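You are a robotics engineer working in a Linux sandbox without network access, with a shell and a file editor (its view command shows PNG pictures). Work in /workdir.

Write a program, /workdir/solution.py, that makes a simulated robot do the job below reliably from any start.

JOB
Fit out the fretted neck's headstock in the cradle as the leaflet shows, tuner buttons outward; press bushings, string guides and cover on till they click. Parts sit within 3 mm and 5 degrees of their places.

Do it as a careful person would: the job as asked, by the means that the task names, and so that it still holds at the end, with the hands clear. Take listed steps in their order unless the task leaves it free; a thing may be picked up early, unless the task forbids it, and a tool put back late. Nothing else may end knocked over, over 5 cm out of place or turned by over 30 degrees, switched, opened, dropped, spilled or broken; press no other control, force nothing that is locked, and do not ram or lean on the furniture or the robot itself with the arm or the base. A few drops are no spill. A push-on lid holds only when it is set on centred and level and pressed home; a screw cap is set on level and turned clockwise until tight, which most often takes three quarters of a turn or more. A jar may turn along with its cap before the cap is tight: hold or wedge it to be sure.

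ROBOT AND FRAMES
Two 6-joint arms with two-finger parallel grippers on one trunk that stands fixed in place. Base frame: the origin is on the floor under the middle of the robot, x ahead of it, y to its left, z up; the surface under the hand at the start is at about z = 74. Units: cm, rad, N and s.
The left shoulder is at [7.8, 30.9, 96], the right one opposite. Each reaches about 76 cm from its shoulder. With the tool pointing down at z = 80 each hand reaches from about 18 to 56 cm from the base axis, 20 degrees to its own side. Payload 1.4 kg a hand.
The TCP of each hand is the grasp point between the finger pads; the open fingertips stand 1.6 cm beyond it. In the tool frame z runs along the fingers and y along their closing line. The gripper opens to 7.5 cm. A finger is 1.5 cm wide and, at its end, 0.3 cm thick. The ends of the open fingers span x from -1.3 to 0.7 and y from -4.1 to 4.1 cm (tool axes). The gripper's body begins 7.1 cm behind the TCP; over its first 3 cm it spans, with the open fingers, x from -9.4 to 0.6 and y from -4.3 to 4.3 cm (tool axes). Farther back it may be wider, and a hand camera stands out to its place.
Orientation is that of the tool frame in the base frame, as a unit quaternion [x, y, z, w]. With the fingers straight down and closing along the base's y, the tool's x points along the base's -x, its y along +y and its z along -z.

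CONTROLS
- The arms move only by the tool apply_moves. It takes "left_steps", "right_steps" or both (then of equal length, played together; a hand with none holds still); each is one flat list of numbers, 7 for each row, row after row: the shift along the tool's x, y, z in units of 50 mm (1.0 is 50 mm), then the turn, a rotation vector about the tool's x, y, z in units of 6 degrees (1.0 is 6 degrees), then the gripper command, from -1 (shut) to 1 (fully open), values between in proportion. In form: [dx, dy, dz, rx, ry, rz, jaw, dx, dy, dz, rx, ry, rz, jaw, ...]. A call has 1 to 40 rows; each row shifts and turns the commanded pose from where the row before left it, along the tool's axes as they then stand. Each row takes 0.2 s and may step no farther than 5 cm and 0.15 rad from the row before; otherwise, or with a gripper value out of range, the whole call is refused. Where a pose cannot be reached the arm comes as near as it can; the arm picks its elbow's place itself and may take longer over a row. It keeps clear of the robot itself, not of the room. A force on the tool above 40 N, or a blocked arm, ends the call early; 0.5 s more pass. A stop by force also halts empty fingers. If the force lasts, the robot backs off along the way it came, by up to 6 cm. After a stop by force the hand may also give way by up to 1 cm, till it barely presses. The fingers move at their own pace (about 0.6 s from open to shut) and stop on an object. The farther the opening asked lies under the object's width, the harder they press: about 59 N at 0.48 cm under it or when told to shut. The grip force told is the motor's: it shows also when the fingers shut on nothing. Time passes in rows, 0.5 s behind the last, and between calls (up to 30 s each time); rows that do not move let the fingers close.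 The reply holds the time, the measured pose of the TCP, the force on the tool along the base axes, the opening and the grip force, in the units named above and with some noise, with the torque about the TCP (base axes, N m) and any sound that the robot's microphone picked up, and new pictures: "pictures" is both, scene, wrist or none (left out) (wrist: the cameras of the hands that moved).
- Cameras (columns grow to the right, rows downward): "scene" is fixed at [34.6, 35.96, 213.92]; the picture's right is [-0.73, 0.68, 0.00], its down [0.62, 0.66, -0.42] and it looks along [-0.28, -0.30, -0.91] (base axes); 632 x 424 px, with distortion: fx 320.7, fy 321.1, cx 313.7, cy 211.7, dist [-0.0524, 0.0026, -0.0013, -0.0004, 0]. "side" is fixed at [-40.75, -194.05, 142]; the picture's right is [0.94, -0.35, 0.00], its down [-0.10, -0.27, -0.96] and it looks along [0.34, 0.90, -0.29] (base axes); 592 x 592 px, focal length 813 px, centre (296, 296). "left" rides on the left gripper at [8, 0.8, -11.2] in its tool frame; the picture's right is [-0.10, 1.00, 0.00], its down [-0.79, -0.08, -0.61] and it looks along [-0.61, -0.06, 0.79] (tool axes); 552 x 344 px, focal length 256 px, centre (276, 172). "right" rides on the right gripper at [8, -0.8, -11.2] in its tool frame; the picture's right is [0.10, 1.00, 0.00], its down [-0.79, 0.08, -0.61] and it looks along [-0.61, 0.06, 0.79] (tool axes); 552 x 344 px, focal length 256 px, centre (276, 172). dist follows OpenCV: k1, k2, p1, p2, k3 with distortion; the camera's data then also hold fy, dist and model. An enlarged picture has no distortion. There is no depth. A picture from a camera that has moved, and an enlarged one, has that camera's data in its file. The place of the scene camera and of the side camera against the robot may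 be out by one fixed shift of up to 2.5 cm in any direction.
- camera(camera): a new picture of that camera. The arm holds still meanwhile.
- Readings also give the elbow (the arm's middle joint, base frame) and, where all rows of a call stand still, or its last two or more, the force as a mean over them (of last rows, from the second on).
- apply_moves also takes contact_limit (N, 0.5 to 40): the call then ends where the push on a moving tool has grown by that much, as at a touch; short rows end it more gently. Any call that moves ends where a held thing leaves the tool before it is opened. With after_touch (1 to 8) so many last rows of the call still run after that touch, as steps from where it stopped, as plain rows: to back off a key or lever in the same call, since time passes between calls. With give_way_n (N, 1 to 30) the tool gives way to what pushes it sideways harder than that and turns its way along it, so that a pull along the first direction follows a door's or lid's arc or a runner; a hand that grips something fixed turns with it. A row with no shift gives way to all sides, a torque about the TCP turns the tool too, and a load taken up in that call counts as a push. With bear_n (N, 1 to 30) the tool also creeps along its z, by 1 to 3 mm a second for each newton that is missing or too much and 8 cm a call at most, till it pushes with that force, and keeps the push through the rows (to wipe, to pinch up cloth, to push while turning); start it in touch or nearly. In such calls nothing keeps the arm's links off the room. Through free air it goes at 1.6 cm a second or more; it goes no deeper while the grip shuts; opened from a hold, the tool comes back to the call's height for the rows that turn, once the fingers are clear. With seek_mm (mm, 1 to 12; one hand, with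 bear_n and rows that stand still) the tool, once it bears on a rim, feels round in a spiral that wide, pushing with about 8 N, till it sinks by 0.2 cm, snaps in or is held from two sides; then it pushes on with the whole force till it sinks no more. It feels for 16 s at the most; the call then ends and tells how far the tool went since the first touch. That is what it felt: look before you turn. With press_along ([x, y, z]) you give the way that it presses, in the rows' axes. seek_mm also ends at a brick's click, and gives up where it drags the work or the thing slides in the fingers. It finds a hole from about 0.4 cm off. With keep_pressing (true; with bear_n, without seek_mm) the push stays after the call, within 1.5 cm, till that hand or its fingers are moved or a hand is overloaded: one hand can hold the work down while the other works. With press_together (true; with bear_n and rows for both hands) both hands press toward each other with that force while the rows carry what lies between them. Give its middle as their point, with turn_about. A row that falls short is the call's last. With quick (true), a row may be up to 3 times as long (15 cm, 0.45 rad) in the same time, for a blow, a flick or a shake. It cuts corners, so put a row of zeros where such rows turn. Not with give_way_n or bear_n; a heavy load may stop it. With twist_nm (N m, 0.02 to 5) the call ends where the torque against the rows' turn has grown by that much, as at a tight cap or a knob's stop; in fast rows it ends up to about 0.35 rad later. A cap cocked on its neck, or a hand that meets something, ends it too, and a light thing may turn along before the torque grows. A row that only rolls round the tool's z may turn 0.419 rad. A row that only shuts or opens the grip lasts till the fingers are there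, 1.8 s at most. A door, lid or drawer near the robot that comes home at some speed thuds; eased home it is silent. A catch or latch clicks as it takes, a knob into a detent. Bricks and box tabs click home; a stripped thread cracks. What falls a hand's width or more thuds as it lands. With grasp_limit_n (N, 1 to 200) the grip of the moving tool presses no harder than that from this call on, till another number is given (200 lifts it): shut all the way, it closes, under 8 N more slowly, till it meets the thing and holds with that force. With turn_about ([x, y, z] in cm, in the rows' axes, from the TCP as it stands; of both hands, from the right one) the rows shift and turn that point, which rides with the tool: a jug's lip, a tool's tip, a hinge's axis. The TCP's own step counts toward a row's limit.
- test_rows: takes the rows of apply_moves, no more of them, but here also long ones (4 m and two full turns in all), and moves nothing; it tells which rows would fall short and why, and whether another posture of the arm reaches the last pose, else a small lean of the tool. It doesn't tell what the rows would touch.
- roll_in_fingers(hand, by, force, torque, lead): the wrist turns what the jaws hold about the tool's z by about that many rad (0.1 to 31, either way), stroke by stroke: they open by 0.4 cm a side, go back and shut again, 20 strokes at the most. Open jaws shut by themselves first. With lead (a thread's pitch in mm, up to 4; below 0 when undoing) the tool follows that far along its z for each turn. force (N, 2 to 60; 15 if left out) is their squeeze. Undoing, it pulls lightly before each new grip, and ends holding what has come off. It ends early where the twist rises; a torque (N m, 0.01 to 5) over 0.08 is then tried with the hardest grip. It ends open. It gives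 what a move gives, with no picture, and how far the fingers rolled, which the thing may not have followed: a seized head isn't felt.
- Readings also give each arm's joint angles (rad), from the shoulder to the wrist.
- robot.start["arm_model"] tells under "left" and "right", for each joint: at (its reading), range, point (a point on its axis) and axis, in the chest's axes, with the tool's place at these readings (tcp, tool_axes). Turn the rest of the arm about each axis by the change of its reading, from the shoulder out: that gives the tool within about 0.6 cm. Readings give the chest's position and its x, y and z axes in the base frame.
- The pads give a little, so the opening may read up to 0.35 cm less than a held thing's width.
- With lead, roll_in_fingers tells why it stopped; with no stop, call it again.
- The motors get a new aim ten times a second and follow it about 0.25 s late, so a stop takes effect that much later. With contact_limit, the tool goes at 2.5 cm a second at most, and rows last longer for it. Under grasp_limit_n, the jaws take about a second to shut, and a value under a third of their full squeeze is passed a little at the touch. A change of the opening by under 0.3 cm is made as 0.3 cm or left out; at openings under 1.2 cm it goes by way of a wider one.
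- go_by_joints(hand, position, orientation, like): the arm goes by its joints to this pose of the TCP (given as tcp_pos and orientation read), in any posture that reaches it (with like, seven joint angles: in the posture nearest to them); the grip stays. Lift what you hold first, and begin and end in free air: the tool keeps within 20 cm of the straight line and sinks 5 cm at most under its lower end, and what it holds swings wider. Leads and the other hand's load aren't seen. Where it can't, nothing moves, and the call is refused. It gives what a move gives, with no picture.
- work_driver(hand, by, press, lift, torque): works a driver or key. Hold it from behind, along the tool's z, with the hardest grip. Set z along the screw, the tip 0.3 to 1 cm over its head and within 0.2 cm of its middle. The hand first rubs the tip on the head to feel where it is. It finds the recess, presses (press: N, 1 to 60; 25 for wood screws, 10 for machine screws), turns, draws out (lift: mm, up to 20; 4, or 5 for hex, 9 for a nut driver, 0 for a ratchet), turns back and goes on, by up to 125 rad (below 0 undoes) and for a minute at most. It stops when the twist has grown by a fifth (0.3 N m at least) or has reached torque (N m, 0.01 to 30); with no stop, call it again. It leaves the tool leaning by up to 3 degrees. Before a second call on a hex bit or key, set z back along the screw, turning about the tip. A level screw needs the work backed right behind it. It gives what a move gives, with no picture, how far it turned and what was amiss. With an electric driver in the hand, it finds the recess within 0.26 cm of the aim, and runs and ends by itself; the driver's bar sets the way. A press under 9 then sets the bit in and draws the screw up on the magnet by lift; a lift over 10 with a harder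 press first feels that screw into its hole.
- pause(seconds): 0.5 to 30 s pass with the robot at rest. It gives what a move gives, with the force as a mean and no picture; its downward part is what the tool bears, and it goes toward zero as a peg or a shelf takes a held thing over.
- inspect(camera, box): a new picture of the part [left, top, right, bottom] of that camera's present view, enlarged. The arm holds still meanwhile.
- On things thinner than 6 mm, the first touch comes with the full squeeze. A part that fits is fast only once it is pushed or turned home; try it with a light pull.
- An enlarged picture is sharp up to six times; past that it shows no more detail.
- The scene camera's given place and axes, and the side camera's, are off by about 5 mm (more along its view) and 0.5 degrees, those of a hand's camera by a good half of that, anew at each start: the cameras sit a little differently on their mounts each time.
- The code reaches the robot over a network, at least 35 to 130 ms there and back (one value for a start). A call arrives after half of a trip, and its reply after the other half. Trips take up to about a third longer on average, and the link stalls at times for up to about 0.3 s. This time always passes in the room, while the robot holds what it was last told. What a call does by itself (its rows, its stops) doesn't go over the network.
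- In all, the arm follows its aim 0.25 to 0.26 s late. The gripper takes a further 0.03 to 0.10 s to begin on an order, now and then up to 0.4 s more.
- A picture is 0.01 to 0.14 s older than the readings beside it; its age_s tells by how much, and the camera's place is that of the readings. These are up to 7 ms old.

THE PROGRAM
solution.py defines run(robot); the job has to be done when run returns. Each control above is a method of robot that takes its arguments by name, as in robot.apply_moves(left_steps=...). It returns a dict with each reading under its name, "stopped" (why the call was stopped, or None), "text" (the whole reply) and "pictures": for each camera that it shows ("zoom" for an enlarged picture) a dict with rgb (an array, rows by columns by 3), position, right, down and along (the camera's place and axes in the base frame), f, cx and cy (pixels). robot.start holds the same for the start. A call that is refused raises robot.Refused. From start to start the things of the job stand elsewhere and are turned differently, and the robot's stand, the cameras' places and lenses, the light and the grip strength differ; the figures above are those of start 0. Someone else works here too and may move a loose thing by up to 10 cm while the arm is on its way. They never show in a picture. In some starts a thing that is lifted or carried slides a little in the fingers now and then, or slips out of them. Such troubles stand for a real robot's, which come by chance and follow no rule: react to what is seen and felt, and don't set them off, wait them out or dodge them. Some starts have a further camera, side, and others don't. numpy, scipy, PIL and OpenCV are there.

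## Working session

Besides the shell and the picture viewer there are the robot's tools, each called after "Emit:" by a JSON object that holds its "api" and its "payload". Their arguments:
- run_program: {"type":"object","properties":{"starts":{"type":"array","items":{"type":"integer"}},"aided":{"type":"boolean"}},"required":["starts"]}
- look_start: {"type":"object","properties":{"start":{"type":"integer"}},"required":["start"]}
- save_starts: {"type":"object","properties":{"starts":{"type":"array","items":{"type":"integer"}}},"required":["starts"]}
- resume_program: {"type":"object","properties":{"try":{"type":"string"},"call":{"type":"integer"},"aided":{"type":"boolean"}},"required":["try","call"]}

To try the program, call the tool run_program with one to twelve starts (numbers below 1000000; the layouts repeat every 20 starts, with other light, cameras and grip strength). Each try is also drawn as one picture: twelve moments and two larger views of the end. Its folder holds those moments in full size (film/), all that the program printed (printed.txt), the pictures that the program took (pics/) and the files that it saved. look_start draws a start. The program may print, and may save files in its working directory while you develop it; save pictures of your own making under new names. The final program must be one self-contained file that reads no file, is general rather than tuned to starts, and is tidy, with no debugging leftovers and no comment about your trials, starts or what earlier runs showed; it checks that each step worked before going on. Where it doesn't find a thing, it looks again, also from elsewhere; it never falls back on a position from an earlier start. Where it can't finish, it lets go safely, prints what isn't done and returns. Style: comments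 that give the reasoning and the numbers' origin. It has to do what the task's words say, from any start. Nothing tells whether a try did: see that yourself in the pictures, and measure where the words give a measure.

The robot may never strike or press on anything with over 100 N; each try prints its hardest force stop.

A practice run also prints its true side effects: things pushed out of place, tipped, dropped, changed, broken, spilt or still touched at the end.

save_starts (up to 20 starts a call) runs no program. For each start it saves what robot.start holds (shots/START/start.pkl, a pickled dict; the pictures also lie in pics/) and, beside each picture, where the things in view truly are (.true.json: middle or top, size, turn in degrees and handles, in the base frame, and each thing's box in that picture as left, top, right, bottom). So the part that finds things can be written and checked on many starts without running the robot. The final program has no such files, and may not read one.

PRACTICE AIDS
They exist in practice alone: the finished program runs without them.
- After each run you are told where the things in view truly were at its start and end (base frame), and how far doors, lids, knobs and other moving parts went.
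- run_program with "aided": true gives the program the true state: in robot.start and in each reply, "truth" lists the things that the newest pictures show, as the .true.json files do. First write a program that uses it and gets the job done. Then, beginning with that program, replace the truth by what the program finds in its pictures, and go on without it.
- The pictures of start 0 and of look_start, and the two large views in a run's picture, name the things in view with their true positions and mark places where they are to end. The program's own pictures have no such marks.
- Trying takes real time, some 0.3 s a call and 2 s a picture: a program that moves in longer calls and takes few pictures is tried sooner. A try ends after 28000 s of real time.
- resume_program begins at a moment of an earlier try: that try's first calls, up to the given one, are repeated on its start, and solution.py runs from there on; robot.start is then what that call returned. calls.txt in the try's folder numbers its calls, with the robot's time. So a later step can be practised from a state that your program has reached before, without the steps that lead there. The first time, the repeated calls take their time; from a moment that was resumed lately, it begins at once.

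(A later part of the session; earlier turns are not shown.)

```bash
cd /workdir && cat src/5_scene.py
```

```text
# ------------------------------------------------------------------- what is known of the bench

class Belief:
    """The joint covariance of everything that is estimated; each member keeps its own mean."""

    def __init__(self):
        self.P, self.members = np.zeros((0, 0)), []

    def add(self, member, covariance):
        slot = slice(len(self.P), len(self.P) + len(covariance))
        self.P = np.pad(self.P, (0, len(covariance)))
        self.P[slot, slot] = covariance
        self.members.append(member)
        return slot

    def remove(self, member):
        start, stop = member.slot.start, member.slot.stop
        self.P = np.delete(np.delete(self.P, member.slot, 0), member.slot, 1)
        self.members.remove(member)
        for other in self.members:
            if other.slot.start >= stop:
                other.slot = slice(other.slot.start + start - stop, other.slot.stop + start - stop)

    def fade(self, slot, keep, sigma):
        self.P[slot] *= keep[:, None]
        self.P[:, slot] *= keep
        self.P[slot, slot] += np.diag((1 - keep ** 2) * sigma ** 2)

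    def fuse(self, state, information, pull):
        """Iterated Kalman update.  state() gives the measurement's offset and its sensitivity."""
        done = np.zeros(len(self.P))
        for _ in range(3):
            offset, A = state()
            gain = self.P @ A.T @ np.linalg.inv(np.eye(6) + information @ A @ self.P @ A.T)
            change = gain @ (information @ (offset + A @ done) + pull) - done
            for member in self.members:
                member.correct(change[member.slot])
            done += change
            if abs(A @ change).max() < 0.02:
                break
        self.P -= gain @ information @ A @ self.P
        self.P = (self.P + self.P.T) / 2


class Kind:
    """A sort of thing: its shape, point of balance and weight, how it can lie, and where fingers can take it.

    tilts: the turns (degrees about x and y) that lay it on a flat top, commonest first.
    turns: its symmetry about z; 0 if it is round.  support: the share of its edges that a picture must show.
    proof: the share that tells it from its empty seat, whose edges run much the same way."""

    def __init__(self, name, shape, balance=(0, 0, 0), tilts=(), holds=(), turns=1, weight=0.0, support=0.35, proof=0.45):
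        self.name, self.shape, self.balance, self.weight = name, shape, np.array(balance, float), weight
        self.holds, self.turns, self.support, self.proof = holds, turns, support, proof
        self.rests = [self.set_down(rot(np.r_[tilt, 0] * DEG)) for tilt in tilts]
        low, high = shape.corners[:, 0].min(), shape.corners[:, 0].max()
        self.spine = np.outer(np.linspace(low + 2, high - 2, int((high - low) / 5)), X) + UP        # none for a small part

    def set_down(self, R):
        """The pose with these axes that stands on z = 0, with the point of balance over the origin."""
        return pose(R, np.r_[-(R @ self.balance)[:2], -(self.shape.corners @ R[2]).min()])


class Hold:
    """Where the pads meet a part: closing along an axis in its frame, or (axis None) any way across its z.

    depth: how far the fingertips reach below the point.  rounded: the axis about which the part is
    round there, so that the pads don't square it up.  rough: it may turn any way as they shut."""

    def __init__(self, point, axis, width, depth, cost=0.0, rounded=(0, 0, 0), rough=False):
        self.point, self.axis, self.width, self.depth, self.cost = np.array(point, float), axis, width, depth, cost
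        self.rounded, self.rough = UP if axis is None else np.array(rounded), rough


TUNER = Kind('machine head', tuner_shape(), (0, 0.45, 0.8), [(0, 0), (0, 90), (0, -90), (90, 0), (-138, 0)], proof=0.4,
             holds=[Hold(2.9 * UP, None, 0.6, 0.7), Hold(0.65 * UP, X, 2.0, 0.35, cost=1.0)])
BUSHING = Kind('bushing', bushing_shape(), (0, 0, 0.82), [(0, 0), (0, 69), (0, 90), (0, 180)], turns=0,
               holds=[Hold(0.9 * UP, None, 1.5, 0.38), Hold(0.6 * UP, UP, 1.2, 0.35, cost=2.0)])
# A guide mirrors what is round it, so that much of its outline never shows.
GUIDE = Kind('string guide', guide_shape(), (0, 0, 1.24), [(0, 90), (0, 69), (0, 180)], turns=0, support=0.22, proof=0.38,
             holds=[Hold(1.3 * UP, None, 1.2, 0.35), Hold(0.86 * UP, UP, 1.7, 0.35, cost=2.0)])
COVER = Kind('cover', cover_shape(), (0, 0, 0.8), [(0, 0), (50, 0), (180, 0), (90, 0)], turns=2, proof=0.55,
             holds=[Hold(0.92 * UP, Y, 1.9, 0.33), Hold(0.92 * UP, X, 3.4, 0.22, cost=0.5, rounded=UP),
                    Hold(0.6 * UP, UP, 1.2, 0.35, cost=1.0)])
NUT = Kind('nut', nut_shape(), (0, 0, 0.57), [(0, 0), (0, 90), (0, 180)], turns=2, proof=0.55,
           holds=[Hold(0.85 * UP, X, 0.6, 0.25), Hold(0.85 * UP, Y, 4.3, 0.25, cost=1.0), Hold(0.57 * UP, UP, 1.15, 0.2, cost=0.5)])
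KIT = {TUNER: 6, BUSHING: 6, GUIDE: 2, COVER: 1, NUT: 1}
CRADLE, BLOCK = Kind('cradle', cradle_shape()), Kind('block', block_shape())
# A hand that leans outward on the neck's round back reaches farther, and keeps its wrist off the sill.
NECK = Kind('neck', neck_shape(), (-26.3, 0, 1.4), weight=4.0,
            holds=[Hold((-26.3, 0, 2), rot(-15 * DEG * X) @ Y, 4.8, 0.95, rounded=X),
                   Hold((-26.3, 0, 2), Y, 4.75, 1.35, cost=4.5, rounded=X)])


def scatter(T, middle, sigmas):
    """Covariance of a thing's twist, from sigmas along and about the axes of the frame that T is given in."""
    A = adjoint(pose(T[:3, :3].T, middle))
    return (A * np.square(sigmas)) @ A.T


def doubt(T, middle, sideways, height, tilt, turn):
    return scatter(T, middle, [sideways, sideways, height, tilt, tilt, turn])


class Thing:
    """A thing on the bench, in a hand or fitted to another thing; T is in its holder's frame, if it has one."""

    def __init__(self, belief, kind, T, covariance):
        self.belief, self.kind, self.shape = belief, kind, kind.shape
        self.slot = belief.add(self, covariance)
        self.hold = None
        self.put(T, covariance)

    def put(self, T, covariance, holder=None):
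        self.T, self.holder = T, holder
        self.belief.P[self.slot] = self.belief.P[:, self.slot] = 0
        self.loosen(covariance)

    def loosen(self, covariance):
        if not self.kind.turns:                       # spin about a round thing's axis means nothing
            covariance = covariance * np.outer(*[np.arange(6) < 5] * 2)
        self.belief.P[self.slot, self.slot] += covariance

    def correct(self, change):
        self.T = self.T @ twist(change)

    @property
    def pose(self):
        return self.holder.pose @ self.T if self.holder else self.T

    @property
    def place(self):
        return apply(self.pose, self.kind.balance)

    def sensitivity(self):
        J = self.holder.sensitivity() if self.holder else np.zeros((6, len(self.belief.P)))
        J[:, self.slot] = adjoint(self.pose)
        return J


class Fingers:
    """A hand's two fingers, as something to be measured in a picture."""

    def __init__(self, arm):
        self.holder, self.sensitivity = arm, arm.sensitivity
        pair = arm.fingers(np.eye(4))
        self.shape = Shape([Solid(apply(T, s.corners)) for shape, T in pair for s in shape.solids],
                           [apply(T, shape.corners[shape.creases]) for shape, T in pair])
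        self.kind = Kind('fingers', self.shape)

    @property
    def pose(self):
        return self.holder.tool


class Scene:
    """The arms, the things found so far, and the means to look at them and to move among them."""

    def __init__(self, robot):
        self.robot, self.belief = robot, Belief()
        self.arms = [Arm(robot, side, self.belief) for side in ('left', 'right')]
        self.cradle = self.block = self.neck = None
        self.berth = None                             # where the neck last lay on the bench
        self.errand = None                            # the arm that last set out to do something, and where to
        self.parts = []

    @property
    def things(self):
        return [t for t in (self.cradle, self.block, self.neck) if t] + self.parts

    def other(self, arm):
        return self.arms[arm is self.arms[0]]

    @property
    def free_arms(self):
        return [arm for arm in self.arms if not arm.held]

    def add(self, kind, T, covariance):
        self.parts.append(Thing(self.belief, kind, T, covariance))
        return self.parts[-1]

    def lose(self, thing):
        """A small part that is not where it was is forgotten; the neck will be sought near its last place."""
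        thing.put(thing.pose, np.zeros((6, 6)))
        if thing is not self.neck:
            self.parts.remove(thing)
            self.belief.remove(thing)

    def forget(self):
        """Drops all that was found and learned, since a false find spoils the rest."""
        for thing in self.things:
            self.belief.remove(thing)
        self.cradle = self.block = self.neck = None
        self.parts = []
        for arm in self.arms:
            arm.forget()

    def floor(self, point):
        """Height of the top that a loose part at this place lies on."""
        height = BENCH_Z
        for thing in filter(None, (self.cradle, self.block, self.neck)):
            x, y, _ = apply(inv(thing.pose), point)
            if thing.kind is BLOCK and abs(x) < BLOCK_HALF_X and abs(y) < BLOCK_HALF_Y:
                height = max(height, BENCH_Z + BLOCK_TOP)
            if thing.kind is CRADLE and -BOARD_LENGTH < x - BOARD_END < 0 and abs(y) < BOARD_HALF:
                height = max(height, BENCH_Z + (PLATE_TOP if PLATE_BACK < x < PLATE_FRONT else BOARD_TOP))
            if thing.kind is NECK and thing.holder not in self.arms and thing.shape.solids[0].distance(np.array([[x, y, 0.5]]))[0] < 0:
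                height = max(height, thing.pose[2, 3] + HEAD_TOP)
        return height

    # --- looking

    def picture(self, arm, point, radius):
        """An enlarged picture that shows at least this radius round the point."""
        size, f, centre = arm.optics
        seen = apply(inv(arm.camera), point)
        half = size / 2 * np.clip(2 * radius * f / max(seen[2], 1) / size[1], 1 / 6, 1)
        middle = np.clip(seen[:2] / max(seen[2], 1) * f + centre, half, size - half)
        if half[0] > 0.48 * size[0]:
            picture = self.robot.camera(camera=arm.side)['pictures'][arm.side]
        else:
            picture = self.robot.inspect(camera=arm.side, box=np.r_[middle - half, middle + half].tolist())['pictures']['zoom']
        arm.read_picture(picture)
        view = View(picture)
        view.arm = arm
        return view

    def screens(self, view, thing=None):
        """What may stand between the camera and a thing."""
        back, found = inv(view.arm.camera), [(TRUNK, np.eye(4), 0.0)]
        for other in self.things:
            if other is not thing:
                found.append((other.shape, other.pose, 0.02 if other in self.parts else -0.04))
        for arm in self.arms:
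            if not (isinstance(thing, Fingers) and thing.holder is arm):
                near = arm is view.arm or arm is getattr(thing, 'holder', None)
                found += [(shape, T, 0.05 if near else 0.15) for shape, T in arm.fingers()]
            found.append((GRIPPER if arm is view.arm else HAND_BODY, arm.tool, 0.0))
        kept = []
        for shape, T, margin in found:
            middle = apply(back @ T, shape.middle)
            beside = abs(view.project(middle) - view.size / 2) - view.size / 2
            if middle[2] < 2 * shape.radius or beside.max() < 2 * shape.radius * view.f / middle[2]:
                kept.append((shape, back @ T, margin))
        return kept

    def relation(self, view, thing):
        """A thing's pose in the camera's frame, and how its twist there depends on the filter's numbers."""
        A = adjoint(inv(thing.pose)) @ (thing.sensitivity() - view.arm.sensitivity(camera=True))
        return inv(view.arm.camera) @ thing.pose, A

    def fit(self, view, thing):
        T, A = self.relation(view, thing)
        return Fit(view, thing.shape, T, A @ self.belief.P @ A.T, self.screens(view, thing))

    def shown(self, view, shape, T, skip=None):
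        """The share of a shape that lies within the picture with nothing before it."""
        points = apply(inv(view.arm.camera) @ T, shape.skin[::3])
        seen = view.inside(view.project(points))
        for other, P, margin in self.screens(view, skip):
            back = inv(P)
            for solid in other.solids:
                seen &= ~solid.hides(apply(back, points), back[:3, 3], min(margin, 0) - 0.1)
        return seen.mean()

    def accept(self, view, thing, fit):
        def state():
            T, A = self.relation(view, thing)
            return untwist(inv(T) @ fit.T), A
        slack = fit.slack
        # A hand's camera sees its load alike each time, so that errors in distance would never average out.
        if thing is view.arm.held and fit.ray @ (fit.covariance - 2 * slack) @ fit.ray < 0:
            slack = slack + 4 * np.outer(fit.ray, fit.ray)
        soften = np.linalg.inv(np.eye(6) + fit.information @ slack)
        self.belief.fuse(state, soften @ fit.information, soften @ fit.pull)

    def support(self, views, thing):
        """The share of a thing's edges that these pictures show."""
        fits = [self.fit(view, thing) for view in views]
        return sum(fit.support * fit.count for fit in fits) / max(sum(fit.count for fit in fits), 30)

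    def measure(self, view, thing):
        """Updates the filter from a thing's edges.  None if it is out of view, else whether it was there."""
        fit, held = self.fit(view, thing), thing.holder in self.arms
        if fit.count < (12 if held else 20):
            return None
        if fit.support < thing.kind.support * (0.8 if held else 1) or fit.surprise > 6:       # the fingers shade their load
            return False
        self.accept(view, thing, fit)
        return True

    # --- keeping clear

    def apart(self, arm, T):
        """Room to the other arm, beyond the 1.3 cm or so that the robot insists on."""
        (centres, radii), (others, other_radii) = arm.balls(T), self.other(arm).balls(self.other(arm).tool)
        return (norm(centres[:, None] - others, axis=2) - radii[:, None] - other_radii).min() - 1.3

    def room(self, arm, T, width, skip=(), limit=1.2, planning=False):
        """Least room round the hand at T, negative in a collision.  Plans leave out its load and the other arm."""
        centres, radii = arm.balls(T)
        bodies = arm.fingers(T, width) + [(HAND_BODY, T)]
        spare = 0.0 if planning else 0.7              # the trunk's and the room's own allowances serve on the way
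        if not planning:
            limit = min(limit, self.apart(arm, T))
            bodies += [(arm.held.shape, T @ arm.held.T)] if arm.held else []
        shy = apply(arm.as_read(T), SHY_POINTS)
        limit = min(limit, *((norm(shy - np.clip(shy, *core), axis=1) - SHY_GAPS).min() + spare for core in TRUNK_CORES))
        obstacles = [(t.shape, t.pose) for t in self.things if t.holder is not arm and t not in skip]
        if self.cradle:
            local = apply(inv(self.cradle.T), centres[:7])
            limit = min(limit, *((solid.distance(local) - radii[:7] + 0.5 + spare).min() for solid in ROOM.solids))
            limit = min(gap(shape, P, ROOM, self.cradle.T, limit - spare) + spare for shape, P in bodies)
        for shape, P in bodies:
            limit = min(limit, apply(P, shape.corners)[:, 2].min() - BENCH_Z + 0.15)
            for obstacle in obstacles:
                if limit < -0.5:
                    return limit
                limit = gap(shape, P, *obstacle, limit)
        return limit

    def ways(self, arm, start, goal):
        """Lists of stops between two poses: straight, over the top, round a corner, or drawn in toward the shoulder."""
        def exits(P):
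            inward = at(*-6 * unit((P[:3, 3] - arm.foot) * [1, 1, 0]))
            return [[raised(P, up)] + [inward @ raised(P, up)] * drawn for up, drawn in ((3, 1), (8, 0), (7, 1), (3, 0), (0, 1), (0, 0))]
        yield []
        tops = [[raised(P, max(start[2, 3], goal[2, 3]) + over - P[2, 3]) for P in (start, goal)] for over in (0, 1.5, 3.5, 7, 13)]
        yield from tops
        for (a, b), axis in itertools.product(tops[1:3], (X, Y)):
            yield [a, pose(b[:3, :3], b[:3, 3] + axis * (a - b)[:3, 3]), b]
        for between in ([], [self.ready(arm)]):
            for out, back in itertools.product(exits(start), exits(goal)):
                yield out + between + back[::-1]

    def route(self, arm, goal, leeway):
        """Legs (lists of poses) that bring the hand to the goal with this much room round it, or None."""
        if self.apart(arm, goal) < 1.5:
            return None
        ends, known = [(P[:2, 3], min(0.5, self.room(arm, P, arm.width)) - 0.1) for P in (arm.tool, goal)], {}

        def clear(P):                                 # less will do only right by a tight end
            return self.room(arm, P, arm.width) >= min(leeway, *(room + 0.5 * norm(P[:2, 3] - end) for end, room in ends))

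        def leg(a, b):
            key = a.tobytes() + b.tobytes()
            if key not in known:
                poses = arm.straight(a, b)
                known[key] = np.isfinite(arm.strain(poses, margin=0.01)).all() and all(map(clear, poses)) and poses
            return known[key]
        refusals = 0
        for stops in self.ways(arm, arm.tool, goal):
            stops = [arm.tool, *stops, goal]
            pairs = [(a, b) for a, b in zip(stops, stops[1:]) if abs(a - b).max() > 0.01]
            if refusals < 6 and all(leg(a, b) for a, b in pairs):
                legs = [leg(a, b) for a, b in pairs]
                if not legs or arm.allows([arm.joints_for(P) for P in sum(legs, [])[::-2][::-1]]):
                    return legs
                refusals += 1
        return None

    def ready(self, arm, outward=0.0):
        """A pose high in front of the shoulder, swung away from the other arm by that angle."""
        heading = outward * np.sign(arm.foot[1])
        return pose(tool_axes(heading, 10 * DEG), np.r_[arm.foot[:2], 97] + 27 * np.array([np.cos(heading), np.sin(heading), 0]))

    def park(self, arm):
        """Swings an empty arm out to its own side, away from the work, if it can."""
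        goal = self.ready(arm, 40 * DEG)
        if not arm.held and norm(arm.tool[:3, 3] - goal[:3, 3]) > 5:
            self.reach(arm, goal)

    def travel(self, arm, goal, within=0.6):
        self.errand = arm, goal
        if not self.reach(arm, goal):
            self.park(self.other(arm))
            if not (self.reach(arm, goal) or self.reach(arm, goal, 0.7)):
                raise Setback(f'no clear way for the {arm.side} arm')
        if norm(arm.tool[:3, 3] - goal[:3, 3]) > within:
            arm.move(goal, within=within)

    def reach(self, arm, goal, leeway=1.2):
        """Goes to the goal by a clear route.  False if there is none, or if the robot would not go all the way."""
        legs = self.route(arm, goal, leeway)
        pace = 1.0 if arm.held is None else 0.3 if arm.held is self.neck else 0.7
        with contextlib.suppress(Setback):
            for leg in legs or []:
                arm.follow([arm.joints_for(P) for P in leg], pace)
            return legs is not None
        return False

    def viewpoints(self, arm, point, distances, pitches=range(-25, 56, 10), yaws=range(-80, 81, 16)):
        """Tool poses from which the point shows above the fingers, and what each costs the arm."""
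        sight = arm.lens[:3, :3] @ unit(np.array([0, -0.42, 1]))
        heading = bearing(point - arm.foot)
        axes = [tool_axes(heading + y * DEG, p * DEG) for y in yaws for p in pitches]
        poses = np.array([pose(R, point - R @ (arm.lens[:3, 3] + d * sight)) for R in axes for d in distances])
        blind = TRUNK.solids[0].hides((poses @ arm.lens)[:, :3, 3], point, 1.0)
        return poses, arm.strain(poses) + np.where(blind | (poses[:, 2, 3] < BENCH_Z + 7), np.inf, 0)

    def go_best(self, choices, make_way=True):
        """Goes to the cheapest of (arm, poses, costs) that is clear and can be reached; returns that arm."""
        ranked = sorted(((c, i, j) for i, (_, _, costs) in enumerate(choices) for j, c in enumerate(costs) if np.isfinite(c)))
        for attempt in range(2):
            tried = 0
            for _, i, j in ranked[:150]:
                arm, goal = choices[i][0], choices[i][1][j]
                # The other hand may yet go up or down by 3 cm.
                if tried < 4 and self.apart(arm, goal) > 3 and self.room(arm, goal, arm.width) > 1.1:
                    tried += 1
                    if self.reach(arm, goal):
                        return arm
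            for arm, _, _ in choices:
                if attempt == 0 and make_way:
                    self.park(self.other(arm))
        raise Setback('no place to look from')

    def face(self, point, arms, distance=28.0, slope=30 * DEG, heading=None, make_way=True):
        """Brings a camera to about that distance, angle off the vertical and heading from the point.  Returns its arm."""
        choices = []
        for arm in arms:
            poses, costs = self.viewpoints(arm, point, distance * np.array([0.85, 1, 1.2, 1.45]))
            rays = point - (poses @ arm.lens)[:, :3, 3]
            costs = costs + 4 * abs(np.arccos(-rays[:, 2] / norm(rays, axis=1)) - slope)
            costs += 2 * abs(np.log(norm(rays, axis=1) / distance)) + 0.01 * norm(poses[:, :3, 3] - arm.tool[:3, 3], axis=1)
            if heading is not None:
                costs += 1 - np.cos(bearing(rays.T) - heading)
            choices.append((arm, poses, costs))
        return self.go_best(choices, make_way)

    def look_at(self, point, radius, *how, **options):
        return self.picture(self.face(point, *how, **options), point, radius)

    def in_sight(self, arm, point):
        """Whether a point shows well within a hand's picture, above its fingers."""
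        x, y, z = apply(inv(arm.camera), point)
        return 12 < z < 50 and abs(x) < 0.8 * z and -0.55 * z < y < -0.05 * z

    def watching(self, arm, point, radius):
        """A picture of the point, from where the hand is if that will do."""
        if self.in_sight(arm, point):
            return self.picture(arm, point, radius)
        return self.look_at(point, radius, [arm], 32, 40 * DEG, make_way=False)
```

```bash
cd /workdir && cat src/7_survey.py; cat dev/hooks2.py
```

```text
def lying(T, sideways, turn):
    """Covariance of a large thing that lies flat on the bench."""
    return doubt(T, np.zeros(3), sideways, 0.03, 0.05 * DEG, turn)


class Survey:
    """Finds the cradle, the neck and the small parts, and finds them again when they have moved."""

    # A third to a half of what a true part of each kind explains at the least.
    LEAST_WORTH = {TUNER: 7.0, BUSHING: 2.5, GUIDE: 0.3, COVER: 4.5, NUT: 4.5}

    def __init__(self, scene):
        self.scene, self.rounds = scene, 0
        self.outlooks = collections.deque([(35, 22), (25, 0), (45, 30), (15, 15), (45, 10), (25, 35)])   # degrees inward and up

    # --- large things

    def locate(self, view, kind, middle, reach, yaws, height=BENCH_Z):
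        """The fit of a large thing, sought by the edges round its origin in a square of the bench; or None."""
        back, found = inv(view.arm.camera), []
        screens = [screen for screen in self.scene.screens(view) if screen[0] is not kind.shape]
        steps = np.linspace(-reach, reach, 2 + int(reach / 3))
        for place in np.stack(np.meshgrid(steps, steps), -1).reshape(-1, 2) + middle[:2]:
            for yaw in yaws:
                T = back @ at(*place, height, yaw)
                origin = view.project(T[:3, 3])
                if not view.inside(origin):
                    continue
                points, normals = view.edges(kind.shape, T, screens)
                near = norm(points, axis=1) < 12
                if near.sum() > 40:
                    cells = int(4 * view.f / T[2, 3] / 2)
                    score = view.votes(view.edge_maps(2), normals[near], view.project(apply(T, points[near])), cells, 2)
                    found.append((score.max() / np.sqrt(near.sum()), at(*on_level(view, origin + peak(score, 2), height), yaw)))
        best = (0.55, None)
        for _, P in sorted(found, key=lambda entry: -entry[0])[:5]:
            fit = Fit(view, kind.shape, back @ P, doubt(P, np.zeros(3), 0.6, 0.8, 3 * DEG, 3 * DEG), screens)
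            whole = view.inside(view.project(apply(fit.T, ring(5, 1.5, sides=8)))).all()
            if fit.count > 80 and whole and fit.core > 0.5 and fit.support > best[0]:
                best = (fit.support, fit)
        return best[1]

    def enter(self, view, kind, fit, thing=None):
        """Takes a large thing into the filter: flat on the bench, unless it is found again clearly otherwise."""
        T = view.arm.camera @ fit.T
        if thing and (T[2, 3] > BENCH_Z + 0.8 or angle(T[:3, 2], UP) > 3 * DEG):
            thing.put(T, doubt(T, np.zeros(3), 5, 3, 10 * DEG, 10 * DEG))
        else:
            T = at(*on_level(view, view.project(fit.T[:3, 3]), BENCH_Z), bearing(T[:, 0]))
            thing = thing or Thing(self.scene.belief, kind, T, np.zeros((6, 6)))
            thing.put(T, lying(T, 5, 10 * DEG))
        self.scene.accept(view, thing, fit)
        return thing

    def find_fixtures(self):
        """Looks from high above, close to the shoulders, where nothing stands in the way."""
        scene = self.scene
        scene.forget()
        for arm in scene.arms:
            scene.travel(arm, raised(scene.ready(arm), 3), within=2)
            for opening in (arm.OPEN, 1.2):
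                arm.grip(opening)
                scene.measure(scene.picture(arm, arm.tool[:3, 3], 2.5 + opening / 2.5), Fingers(arm))
        for _ in range(len(self.outlooks)):
            inward, pitch = self.outlooks[0]
            self.outlooks.rotate(-1)
            for arm in scene.arms[::-1]:
                heading = -inward * DEG * np.sign(arm.foot[1])
                place = np.r_[arm.foot[:2], 101] + 24 * np.array([np.cos(heading), np.sin(heading), 0])
                scene.travel(arm, pose(tool_axes(heading, pitch * DEG), place), within=2)
                view = scene.picture(arm, apply(arm.camera, 30 * UP), 30)
                for thing in scene.things:
                    scene.measure(view, thing)
                # Both lie across the bench before the robot, the neck on the near side.
                if not scene.cradle and (fit := self.locate(view, CRADLE, (50, 2), 18, np.array([84, 90, 96]) * DEG)):
                    scene.cradle = self.enter(view, CRADLE, fit)
                if not scene.neck and (fit := self.locate(view, NECK, (36, -7), 20, np.arange(78, 103, 6) * DEG)):
                    scene.neck = self.enter(view, NECK, fit)
            if scene.cradle and scene.neck:
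                return
        raise Setback('the cradle and the neck were not both found')

    def seek(self, kind, T, thing=None):
        """Looks from several sides for a large thing that lies within some 10 cm of this pose; or None."""
        scene, yaws = self.scene, bearing(T[:, 0]) + np.arange(-24, 25, 6) * DEG
        for heading, slope in ((None, 25), (-50 * DEG, 35), (50 * DEG, 35)):
            view = scene.look_at(T[:3, 3], 18, scene.free_arms, 38, slope * DEG, heading)
            for other in (scene.cradle, scene.neck):
                if other is not thing and other.holder not in scene.arms:
                    scene.measure(view, other)
            for height in (0, 3, 6) if kind is NECK else [0]:           # on the bench, in the cradle, on the posts
                if fit := self.locate(view, kind, T[:3, 3], 11, yaws, BENCH_Z + height):
                    return self.enter(view, kind, fit, thing)
        return None

    def follow_up(self, thing):
        """Makes sure that a large loose thing is where it was, or else finds it again."""
        scene = self.scene
        view = scene.look_at(thing.pose[:3, 3], 11, scene.free_arms, 32, 25 * DEG)
        scene.measure(view, scene.cradle)
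        fit = scene.fit(view, thing)
        if fit.support > 0.6 and fit.core > 0.5 and fit.surprise < 5:
            scene.accept(view, thing, fit)
        elif self.seek(thing.kind, thing.pose, thing):
            for turn in (-50 * DEG, 50 * DEG):
                view = scene.look_at(thing.pose[:3, 3], 11, scene.free_arms, 32, 45 * DEG, turn)
                for other in (scene.cradle, thing):
                    scene.measure(view, other)

    def calibrate(self):
        """Each arm looks at the large things in several postures, which shows its errors."""
        scene, proofs = self.scene, 0
        for arm in scene.arms[::-1]:
            scene.park(scene.other(arm))
            for thing, slope, turn in ((scene.cradle, 35, 0), (scene.neck, 10, 0), (scene.neck, 50, 50),
                                       (scene.cradle, 50, -50), (scene.cradle, 45, 50)):
                point = thing.T[:3, 3] + UP
                with contextlib.suppress(Setback):
                    view = scene.look_at(point, 9, [arm], 30, slope * DEG, bearing(point - arm.foot) + turn * DEG)
                    for other in scene.things:
                        scene.measure(view, other)
                    proofs += thing is scene.cradle and scene.fit(view, thing).core > 0.5
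            if not proofs:
                raise Setback('the cradle is not where it seemed')
        scene.block = self.seek(BLOCK, scene.cradle.T @ at(BLOCK_X, BLOCK_Y, 0), scene.block)

    # --- small parts

    def take_in(self, view, point):
        """The part that a close picture shows at this point, entered in the filter; or None."""
        scene = self.scene
        for thing in scene.things:
            if norm(thing.place - point) < thing.shape.radius + 6:
                scene.measure(view, thing)
        found = Evidence(scene, view).identify(point)
        if not found:
            return None
        worth, kind, T, fit, level = found
        if worth < self.LEAST_WORTH[kind] or fit.support < 1.45 * kind.support or scene.shown(view, kind.shape, T) < 0.55:
            return None
        part = scene.add(kind, T, doubt(T, kind.balance, 2, *((0.04, 1.5 * DEG) if level else (0.3, 12 * DEG)), 30 * DEG))
        scene.accept(view, part, fit)
        return part

    def confirm(self, arm, part, closely=False):
        """Measures a part between the fingers that are about to take it, and makes sure that it is still there."""
        scene, point = self.scene, part.place
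        if part is scene.neck:                        # its sides look the same all along: the other hand checks the headstock
            views = [scene.watching(scene.other(arm), apply(part.pose, UP), 9), scene.picture(arm, point, 8)]
        else:
            views = [scene.picture(arm, point, 4.5 if closely else max(2.6, part.shape.radius + 0.5))]
        if closely:
            part.loosen(doubt(part.T, part.kind.balance, 0.15, 0.02, 0.3 * DEG, 2 * DEG / part.shape.radius))
        for view in views:
            for thing in [Fingers(view.arm)] + scene.things:
                if thing is not part and norm(apply(thing.pose, thing.shape.middle) - point) < thing.shape.radius + 6:
                    scene.measure(view, thing)
            there = scene.measure(view, part)
            if closely and part is not scene.neck:
                evidence = Evidence(scene, view, part)
                other = evidence.identify(point)
                if other and norm((apply(other[2], other[1].balance) - point)[:2]) < 1.2:          # a rival for the same spot
                    there = there and other[0] < 1.15 * evidence.trial(part.kind, part.pose)[0] + 1
            if not there:
                scene.lose(part)
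                raise Setback(f'the {part.kind.name} is not where it was', point)

    def sound(self, seat, part, views):
        """Tries a part at each height in its seat, and where it was last seen.  Takes the best fit and returns its support."""
        scene, left = self.scene, inv(seat.base.pose) @ part.pose
        rests = [raised(seat.T, height) for height in np.linspace(0, seat.travel, 2 + int(seat.travel / 0.3))]
        tries = [(T, 0.06, 1.5 * DEG, 0) for T in rests] + [(left, 0.1, 2 * DEG, 0), (left, 0.25, 10 * DEG, 0.06)]
        best = (-np.inf,)
        for T, sideways, tilt, handicap in tries[:1] if seat.clicked else tries:
            covariance = doubt(T, np.zeros(3), sideways, 0.12, *np.array([tilt, max(tilt, 3 * DEG)]) * min(1, 10 / part.shape.radius))
            part.put(T, covariance, seat.base)
            support = scene.support(views, part)
            if support - handicap > best[0]:
                best = (support - handicap, T, covariance)
        part.put(*best[1:], seat.base)
        if best[0] > part.kind.support:
            for view in views:
                scene.measure(view, part)
        return best[0]

    def scan(self, point, radius, slope=20 * DEG, heading=None, afresh=False):
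        """Looks closely at all that a picture leaves unexplained.  Loose parts that it does not bear out are forgotten first."""
        scene = self.scene
        view = scene.look_at(point, radius, scene.free_arms, 34, slope, heading)
        for thing in scene.things:
            loose = thing in scene.parts and thing.holder is None
            if (scene.measure(view, thing) is False or afresh) and loose and scene.shown(view, thing.shape, thing.pose, thing) > 0.7:
                scene.lose(thing)
        tried = []
        while len(tried) < 14:
            spots = [p for p in Evidence(scene, view).spots() if sum(norm(p - q) < 1.2 for q in tried) < 2]
            if not spots:
                return
            tried.append(spots[0])
            if not self.take_in(scene.picture(view.arm, spots[0], 4.5), spots[0]):
                tried.append(spots[0])

    def tiles(self):
        """Middles of patches that cover the open part of the bench, in a winding order."""
        xs, ys = np.linspace(BENCH_X[1] - 7, -15, 5), np.linspace(BENCH_Y[0] + 6, BENCH_Y[1] - 5, 3)
        grid = [(x, y, 0) for i, x in enumerate(xs) for y in ys[::(-1) ** i] if x > -8 or y > 0]
        return apply(self.scene.cradle.T, grid)

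    def search(self, done, afresh=False):
        """Scans patch after patch until done() holds; each round looks from another side.

        Afresh, it also questions the parts that it knows: one of them may be the missing one, mistaken."""
        heading, slope = [(None, 22), (70 * DEG, 35), (-70 * DEG, 35), (None, 5)][self.rounds % 4]
        for point in self.tiles():
            if done():
                return True
            with contextlib.suppress(Setback):
                self.scan(point, 8, slope * DEG, heading, afresh)
        self.rounds += 1
        return done()


# ======================================================================= handling hooks
def wrap(cls, name, before=None, after=None):
    inner = getattr(cls, name)

    def outer(self, *a, **k):
        if before:
            before(self, *a, **k)
        r = inner(self, *a, **k)
        if after:
            after(r, self, *a, **k)
        return r
    setattr(cls, name, outer)


def tool_text(T):
    return '%s lean%.0f' % (T[:3, 3].round(2), np.arccos(-T[2, 2]) / DEG)


def miss_text(seat, part):
    T = inv(seat.pose) @ part.pose
    s, h, t, u = seat.miss(part)
    A = adjoint(inv(part.pose)) @ (part.sensitivity() - seat.base.sensitivity())
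    sd = np.sqrt(np.diag(A @ part.belief.P @ A.T))
    return 'xy %s h %.3f tilt %.1f turn %.1f sd %s' % ((seat.pose[:3, :3] @ T[:3, 3])[:2].round(3), h, t / DEG, u / DEG, (sd * [1, 1, 1, 57, 57, 57]).round(3))


def truth_near(point, name=None):
    t = DEV.get('reply', {}).get('truth')
    t = t['things'] if isinstance(t, dict) else (t or [])
    t = [x for x in t if name is None or name in x['name']]
    if not t:
        return ''
    x = min(t, key=lambda x: norm(np.array(x['centre']) - point))
    return 'TRUTH %s %s yaw %s tilt %s' % (x['name'], x['centre'], x.get('yaw'), x.get('tilt'))


wrap(Planner, 'plan', after=lambda w, s, *a: log('PLAN', w.part.kind.name, w.part.place.round(1), w.arm.side, 'cost %.1f hold %d yaw %.0f pitch %.0f open %.1f' % (
    w.cost, w.part.kind.holds.index(w.hold) if w.hold in w.part.kind.holds else -1, w.yaw / DEG, w.pitch / DEG, w.opening), 'seat' if w.goal[0] else 'STOPOVER', w.goal[1][:3, 3].round(1)))
wrap(Survey, 'confirm', after=lambda r, s, arm, part, closely=False: log('  confirm', part.place.round(2), 'in tool', apply(inv(arm.tool), part.place).round(2), truth_near(part.place)))
wrap(Arm, 'grip', after=lambda r, s, o, **k: log('  grip', s.side, '%.2f -> %.2f' % (o, s.width)))
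wrap(Hands, 'check_held', after=lambda r, s, arm, views=(): not views and log('  held', apply(arm.held.T, arm.held.hold.point).round(2), 'tilt %.1f' % (angle(arm.held.pose[:3, 2], UP) / DEG)))
wrap(Hands, 'observe', after=lambda r, s, w, seat: log('  observe' if r else '  observe ONE-EYED', miss_text(seat, w.held), truth_near(w.held.place)))
wrap(Survey, 'sound', after=lambda r, s, seat, part, views: log('  sound', seat.kind.name, seat.T[:2, 3].round(1), '%.2f' % r, miss_text(seat, part), truth_near(part.place)))
wrap(Job, 'review', before=lambda s, kind: log('REVIEW', kind and kind.name), after=lambda r, s, kind: log('  seats', ''.join('D' if x.done else 'w' if x.part else '-' for x in s.seats)))
wrap(Survey, 'follow_up', after=lambda r, s, t: log('  follow_up', t.kind.name, t.pose[:3, 3].round(2)))
wrap(Halt, '__init__', before=lambda s, *a: log('HALT', *a))
_measure = Scene.measure


def measure_hook(self, view, thing):
    r = _measure(self, view, thing)
    if r is False:
        f = self.fit(view, thing)
        note(view, 'FAILED %s s%.2f n%d z%.1f' % (thing.kind.name, f.support, f.count, f.surprise))
        if view is DEV['view'] and DEV['img'] is not None:
            draw(DEV['img'], view, f.shape, f.T, f.screens, (255, 0, 0), 5)
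        if thing.holder:
            log('      failed', thing.kind.name, view.arm.side, 's%.2f n%d z%.1f' % (f.support, f.count, f.surprise))
    return r


Scene.measure = measure_hook
wrap(Hands, 'watch', after=lambda r, s, w, *a, **k: log('  watch from', s.scene.other(w).camera[:3, 3].round(1), 'worker eye', w.camera[:3, 3].round(1), tool_text(w.tool)))
wrap(Hands, 'let_go', before=lambda s, arm, base=None: log('  let go'))
wrap(Hands, 'press', before=lambda s, seat, f: log('PRESS', seat.kind.name), after=lambda r, s, seat, f: log('  pressed', r.side, seat.clicked))
wrap(Hands, 'insert', before=lambda s, arm, seat, goal: log('INSERT', seat.kind.name, seat.T[:3, 3].round(1)))
wrap(Job, 'check', after=lambda r, s, seat: log('CHECK', seat.kind.name, 'done' if seat.done else 'not yet'))
wrap(Hands, 'follow_slide', before=lambda s, part, views: DEV.update(T=part.T), after=lambda r, s, part, views: part.T is not DEV['T'] and log('  SLIDE', (untwist(part.T @ inv(DEV['T'])) * [1, 1, 1, 57, 57, 57]).round(2), 'support %.2f' % s.scene.support(views, part)))
wrap(Arm, 'rejoin', before=lambda s: log('    rejoin', s.side, 'centre', (s.centre * 1000).round(), 'lag', ((s.aim - s.q) * 1000).round()), after=lambda r, s: s.lost and log('    REFUSED rejoin'))
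wrap(Job, 'recover', before=lambda s, kind: log('RECOVER', s.doubts))
wrap(Setback, '__init__', before=lambda s, *a: log('SETBACK', *a))


def q_before(s, *a, **k):
    DEV['q'], DEV['tool'], DEV['c0'] = s.q.copy(), s.tool.copy(), DEV['calls']


def moved(s):
    return 'got %s tcp %s in %d' % (((s.q - DEV['q']) * 1000).round(1), (s.tool[:3, 3] - DEV['tool'][:3, 3]).round(3), DEV['calls'] - DEV['c0'])


def creep_before(s, wanted, *a):
    q_before(s)
    DEV['want'] = wanted()


wrap(Arm, 'creep', creep_before, lambda r, s, wanted, *a: r and log('    creep', (DEV['want'] * 1000).round(1), moved(s), 'left', (wanted() * 1000).round(1)))
wrap(Arm, 'push', q_before, lambda r, s, change, force, point, wiggle=0: log('    push', force, wiggle, (change * 1000).round(1), moved(s)))
wrap(Arm, 'bear', q_before, lambda r, s, force, point: log('    bear', force, moved(s), 'F', s.reply[s.side + '_contact_force'], 'clicks', s.clicks))
wrap(Arm, 'move', q_before, lambda r, s, T, *a, **k: log('    move', s.side, tool_text(T), 'miss', (s.tool[:3, 3] - T[:3, 3]).round(2), 'in', DEV['calls'] - DEV['c0']))


_pressing = Planner.pressing


def pressing_hook(self, part, point, *a):
    DEV['top'] = point - part.pose[:3, 3], part
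    return _pressing(self, part, point, *a)


Planner.pressing = pressing_hook
wrap(Arm, 'bear', before=lambda s, force, point: log('    off', (apply(s.tool, point) - DEV['top'][1].pose[:3, 3] - DEV['top'][0]).round(2)))


def checkpoint(job, *a):
    flush_overlay()
    if os.path.isdir('snap'):
        os.makedirs('ck', exist_ok=True)
        dump(job, 'ck/%04d.pkl' % DEV['calls'])
        log('CHECKPOINT', DEV['calls'], 'time', DEV.get('reply', {}).get('time_s'))


wrap(Job, 'advance', before=checkpoint)


# ---- test only: in starts from 1000 on, my own fingers open in mid-carry, to exercise the recovery
START = int(os.getcwd().split('start')[-1]) if re.search(r'start\d+$', os.getcwd()) else 0
if START >= 1000:
    _rng, _follow = np.random.default_rng(START), Arm.follow

    def follow_drop(self, path, pace=1.0, free=True):
        if self.held and self.held.kind is not NECK and DEV.get('drops', 0) < 5 and len(path) > 3 and pace == 0.7 and free and _rng.random() < 0.12:
            DEV['drops'] = DEV.get('drops', 0) + 1
            _follow(self, path[:_rng.integers(2, len(path) + 1)], pace, free)
            log('DROP', self.held.kind.name, self.held.place.round(1))
            self.grip(self.width + 0.8)
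            self.grip(0)
            raise Halt('the held thing left the tool')
        return _follow(self, path, pace, free)
    Arm.follow = follow_drop
```

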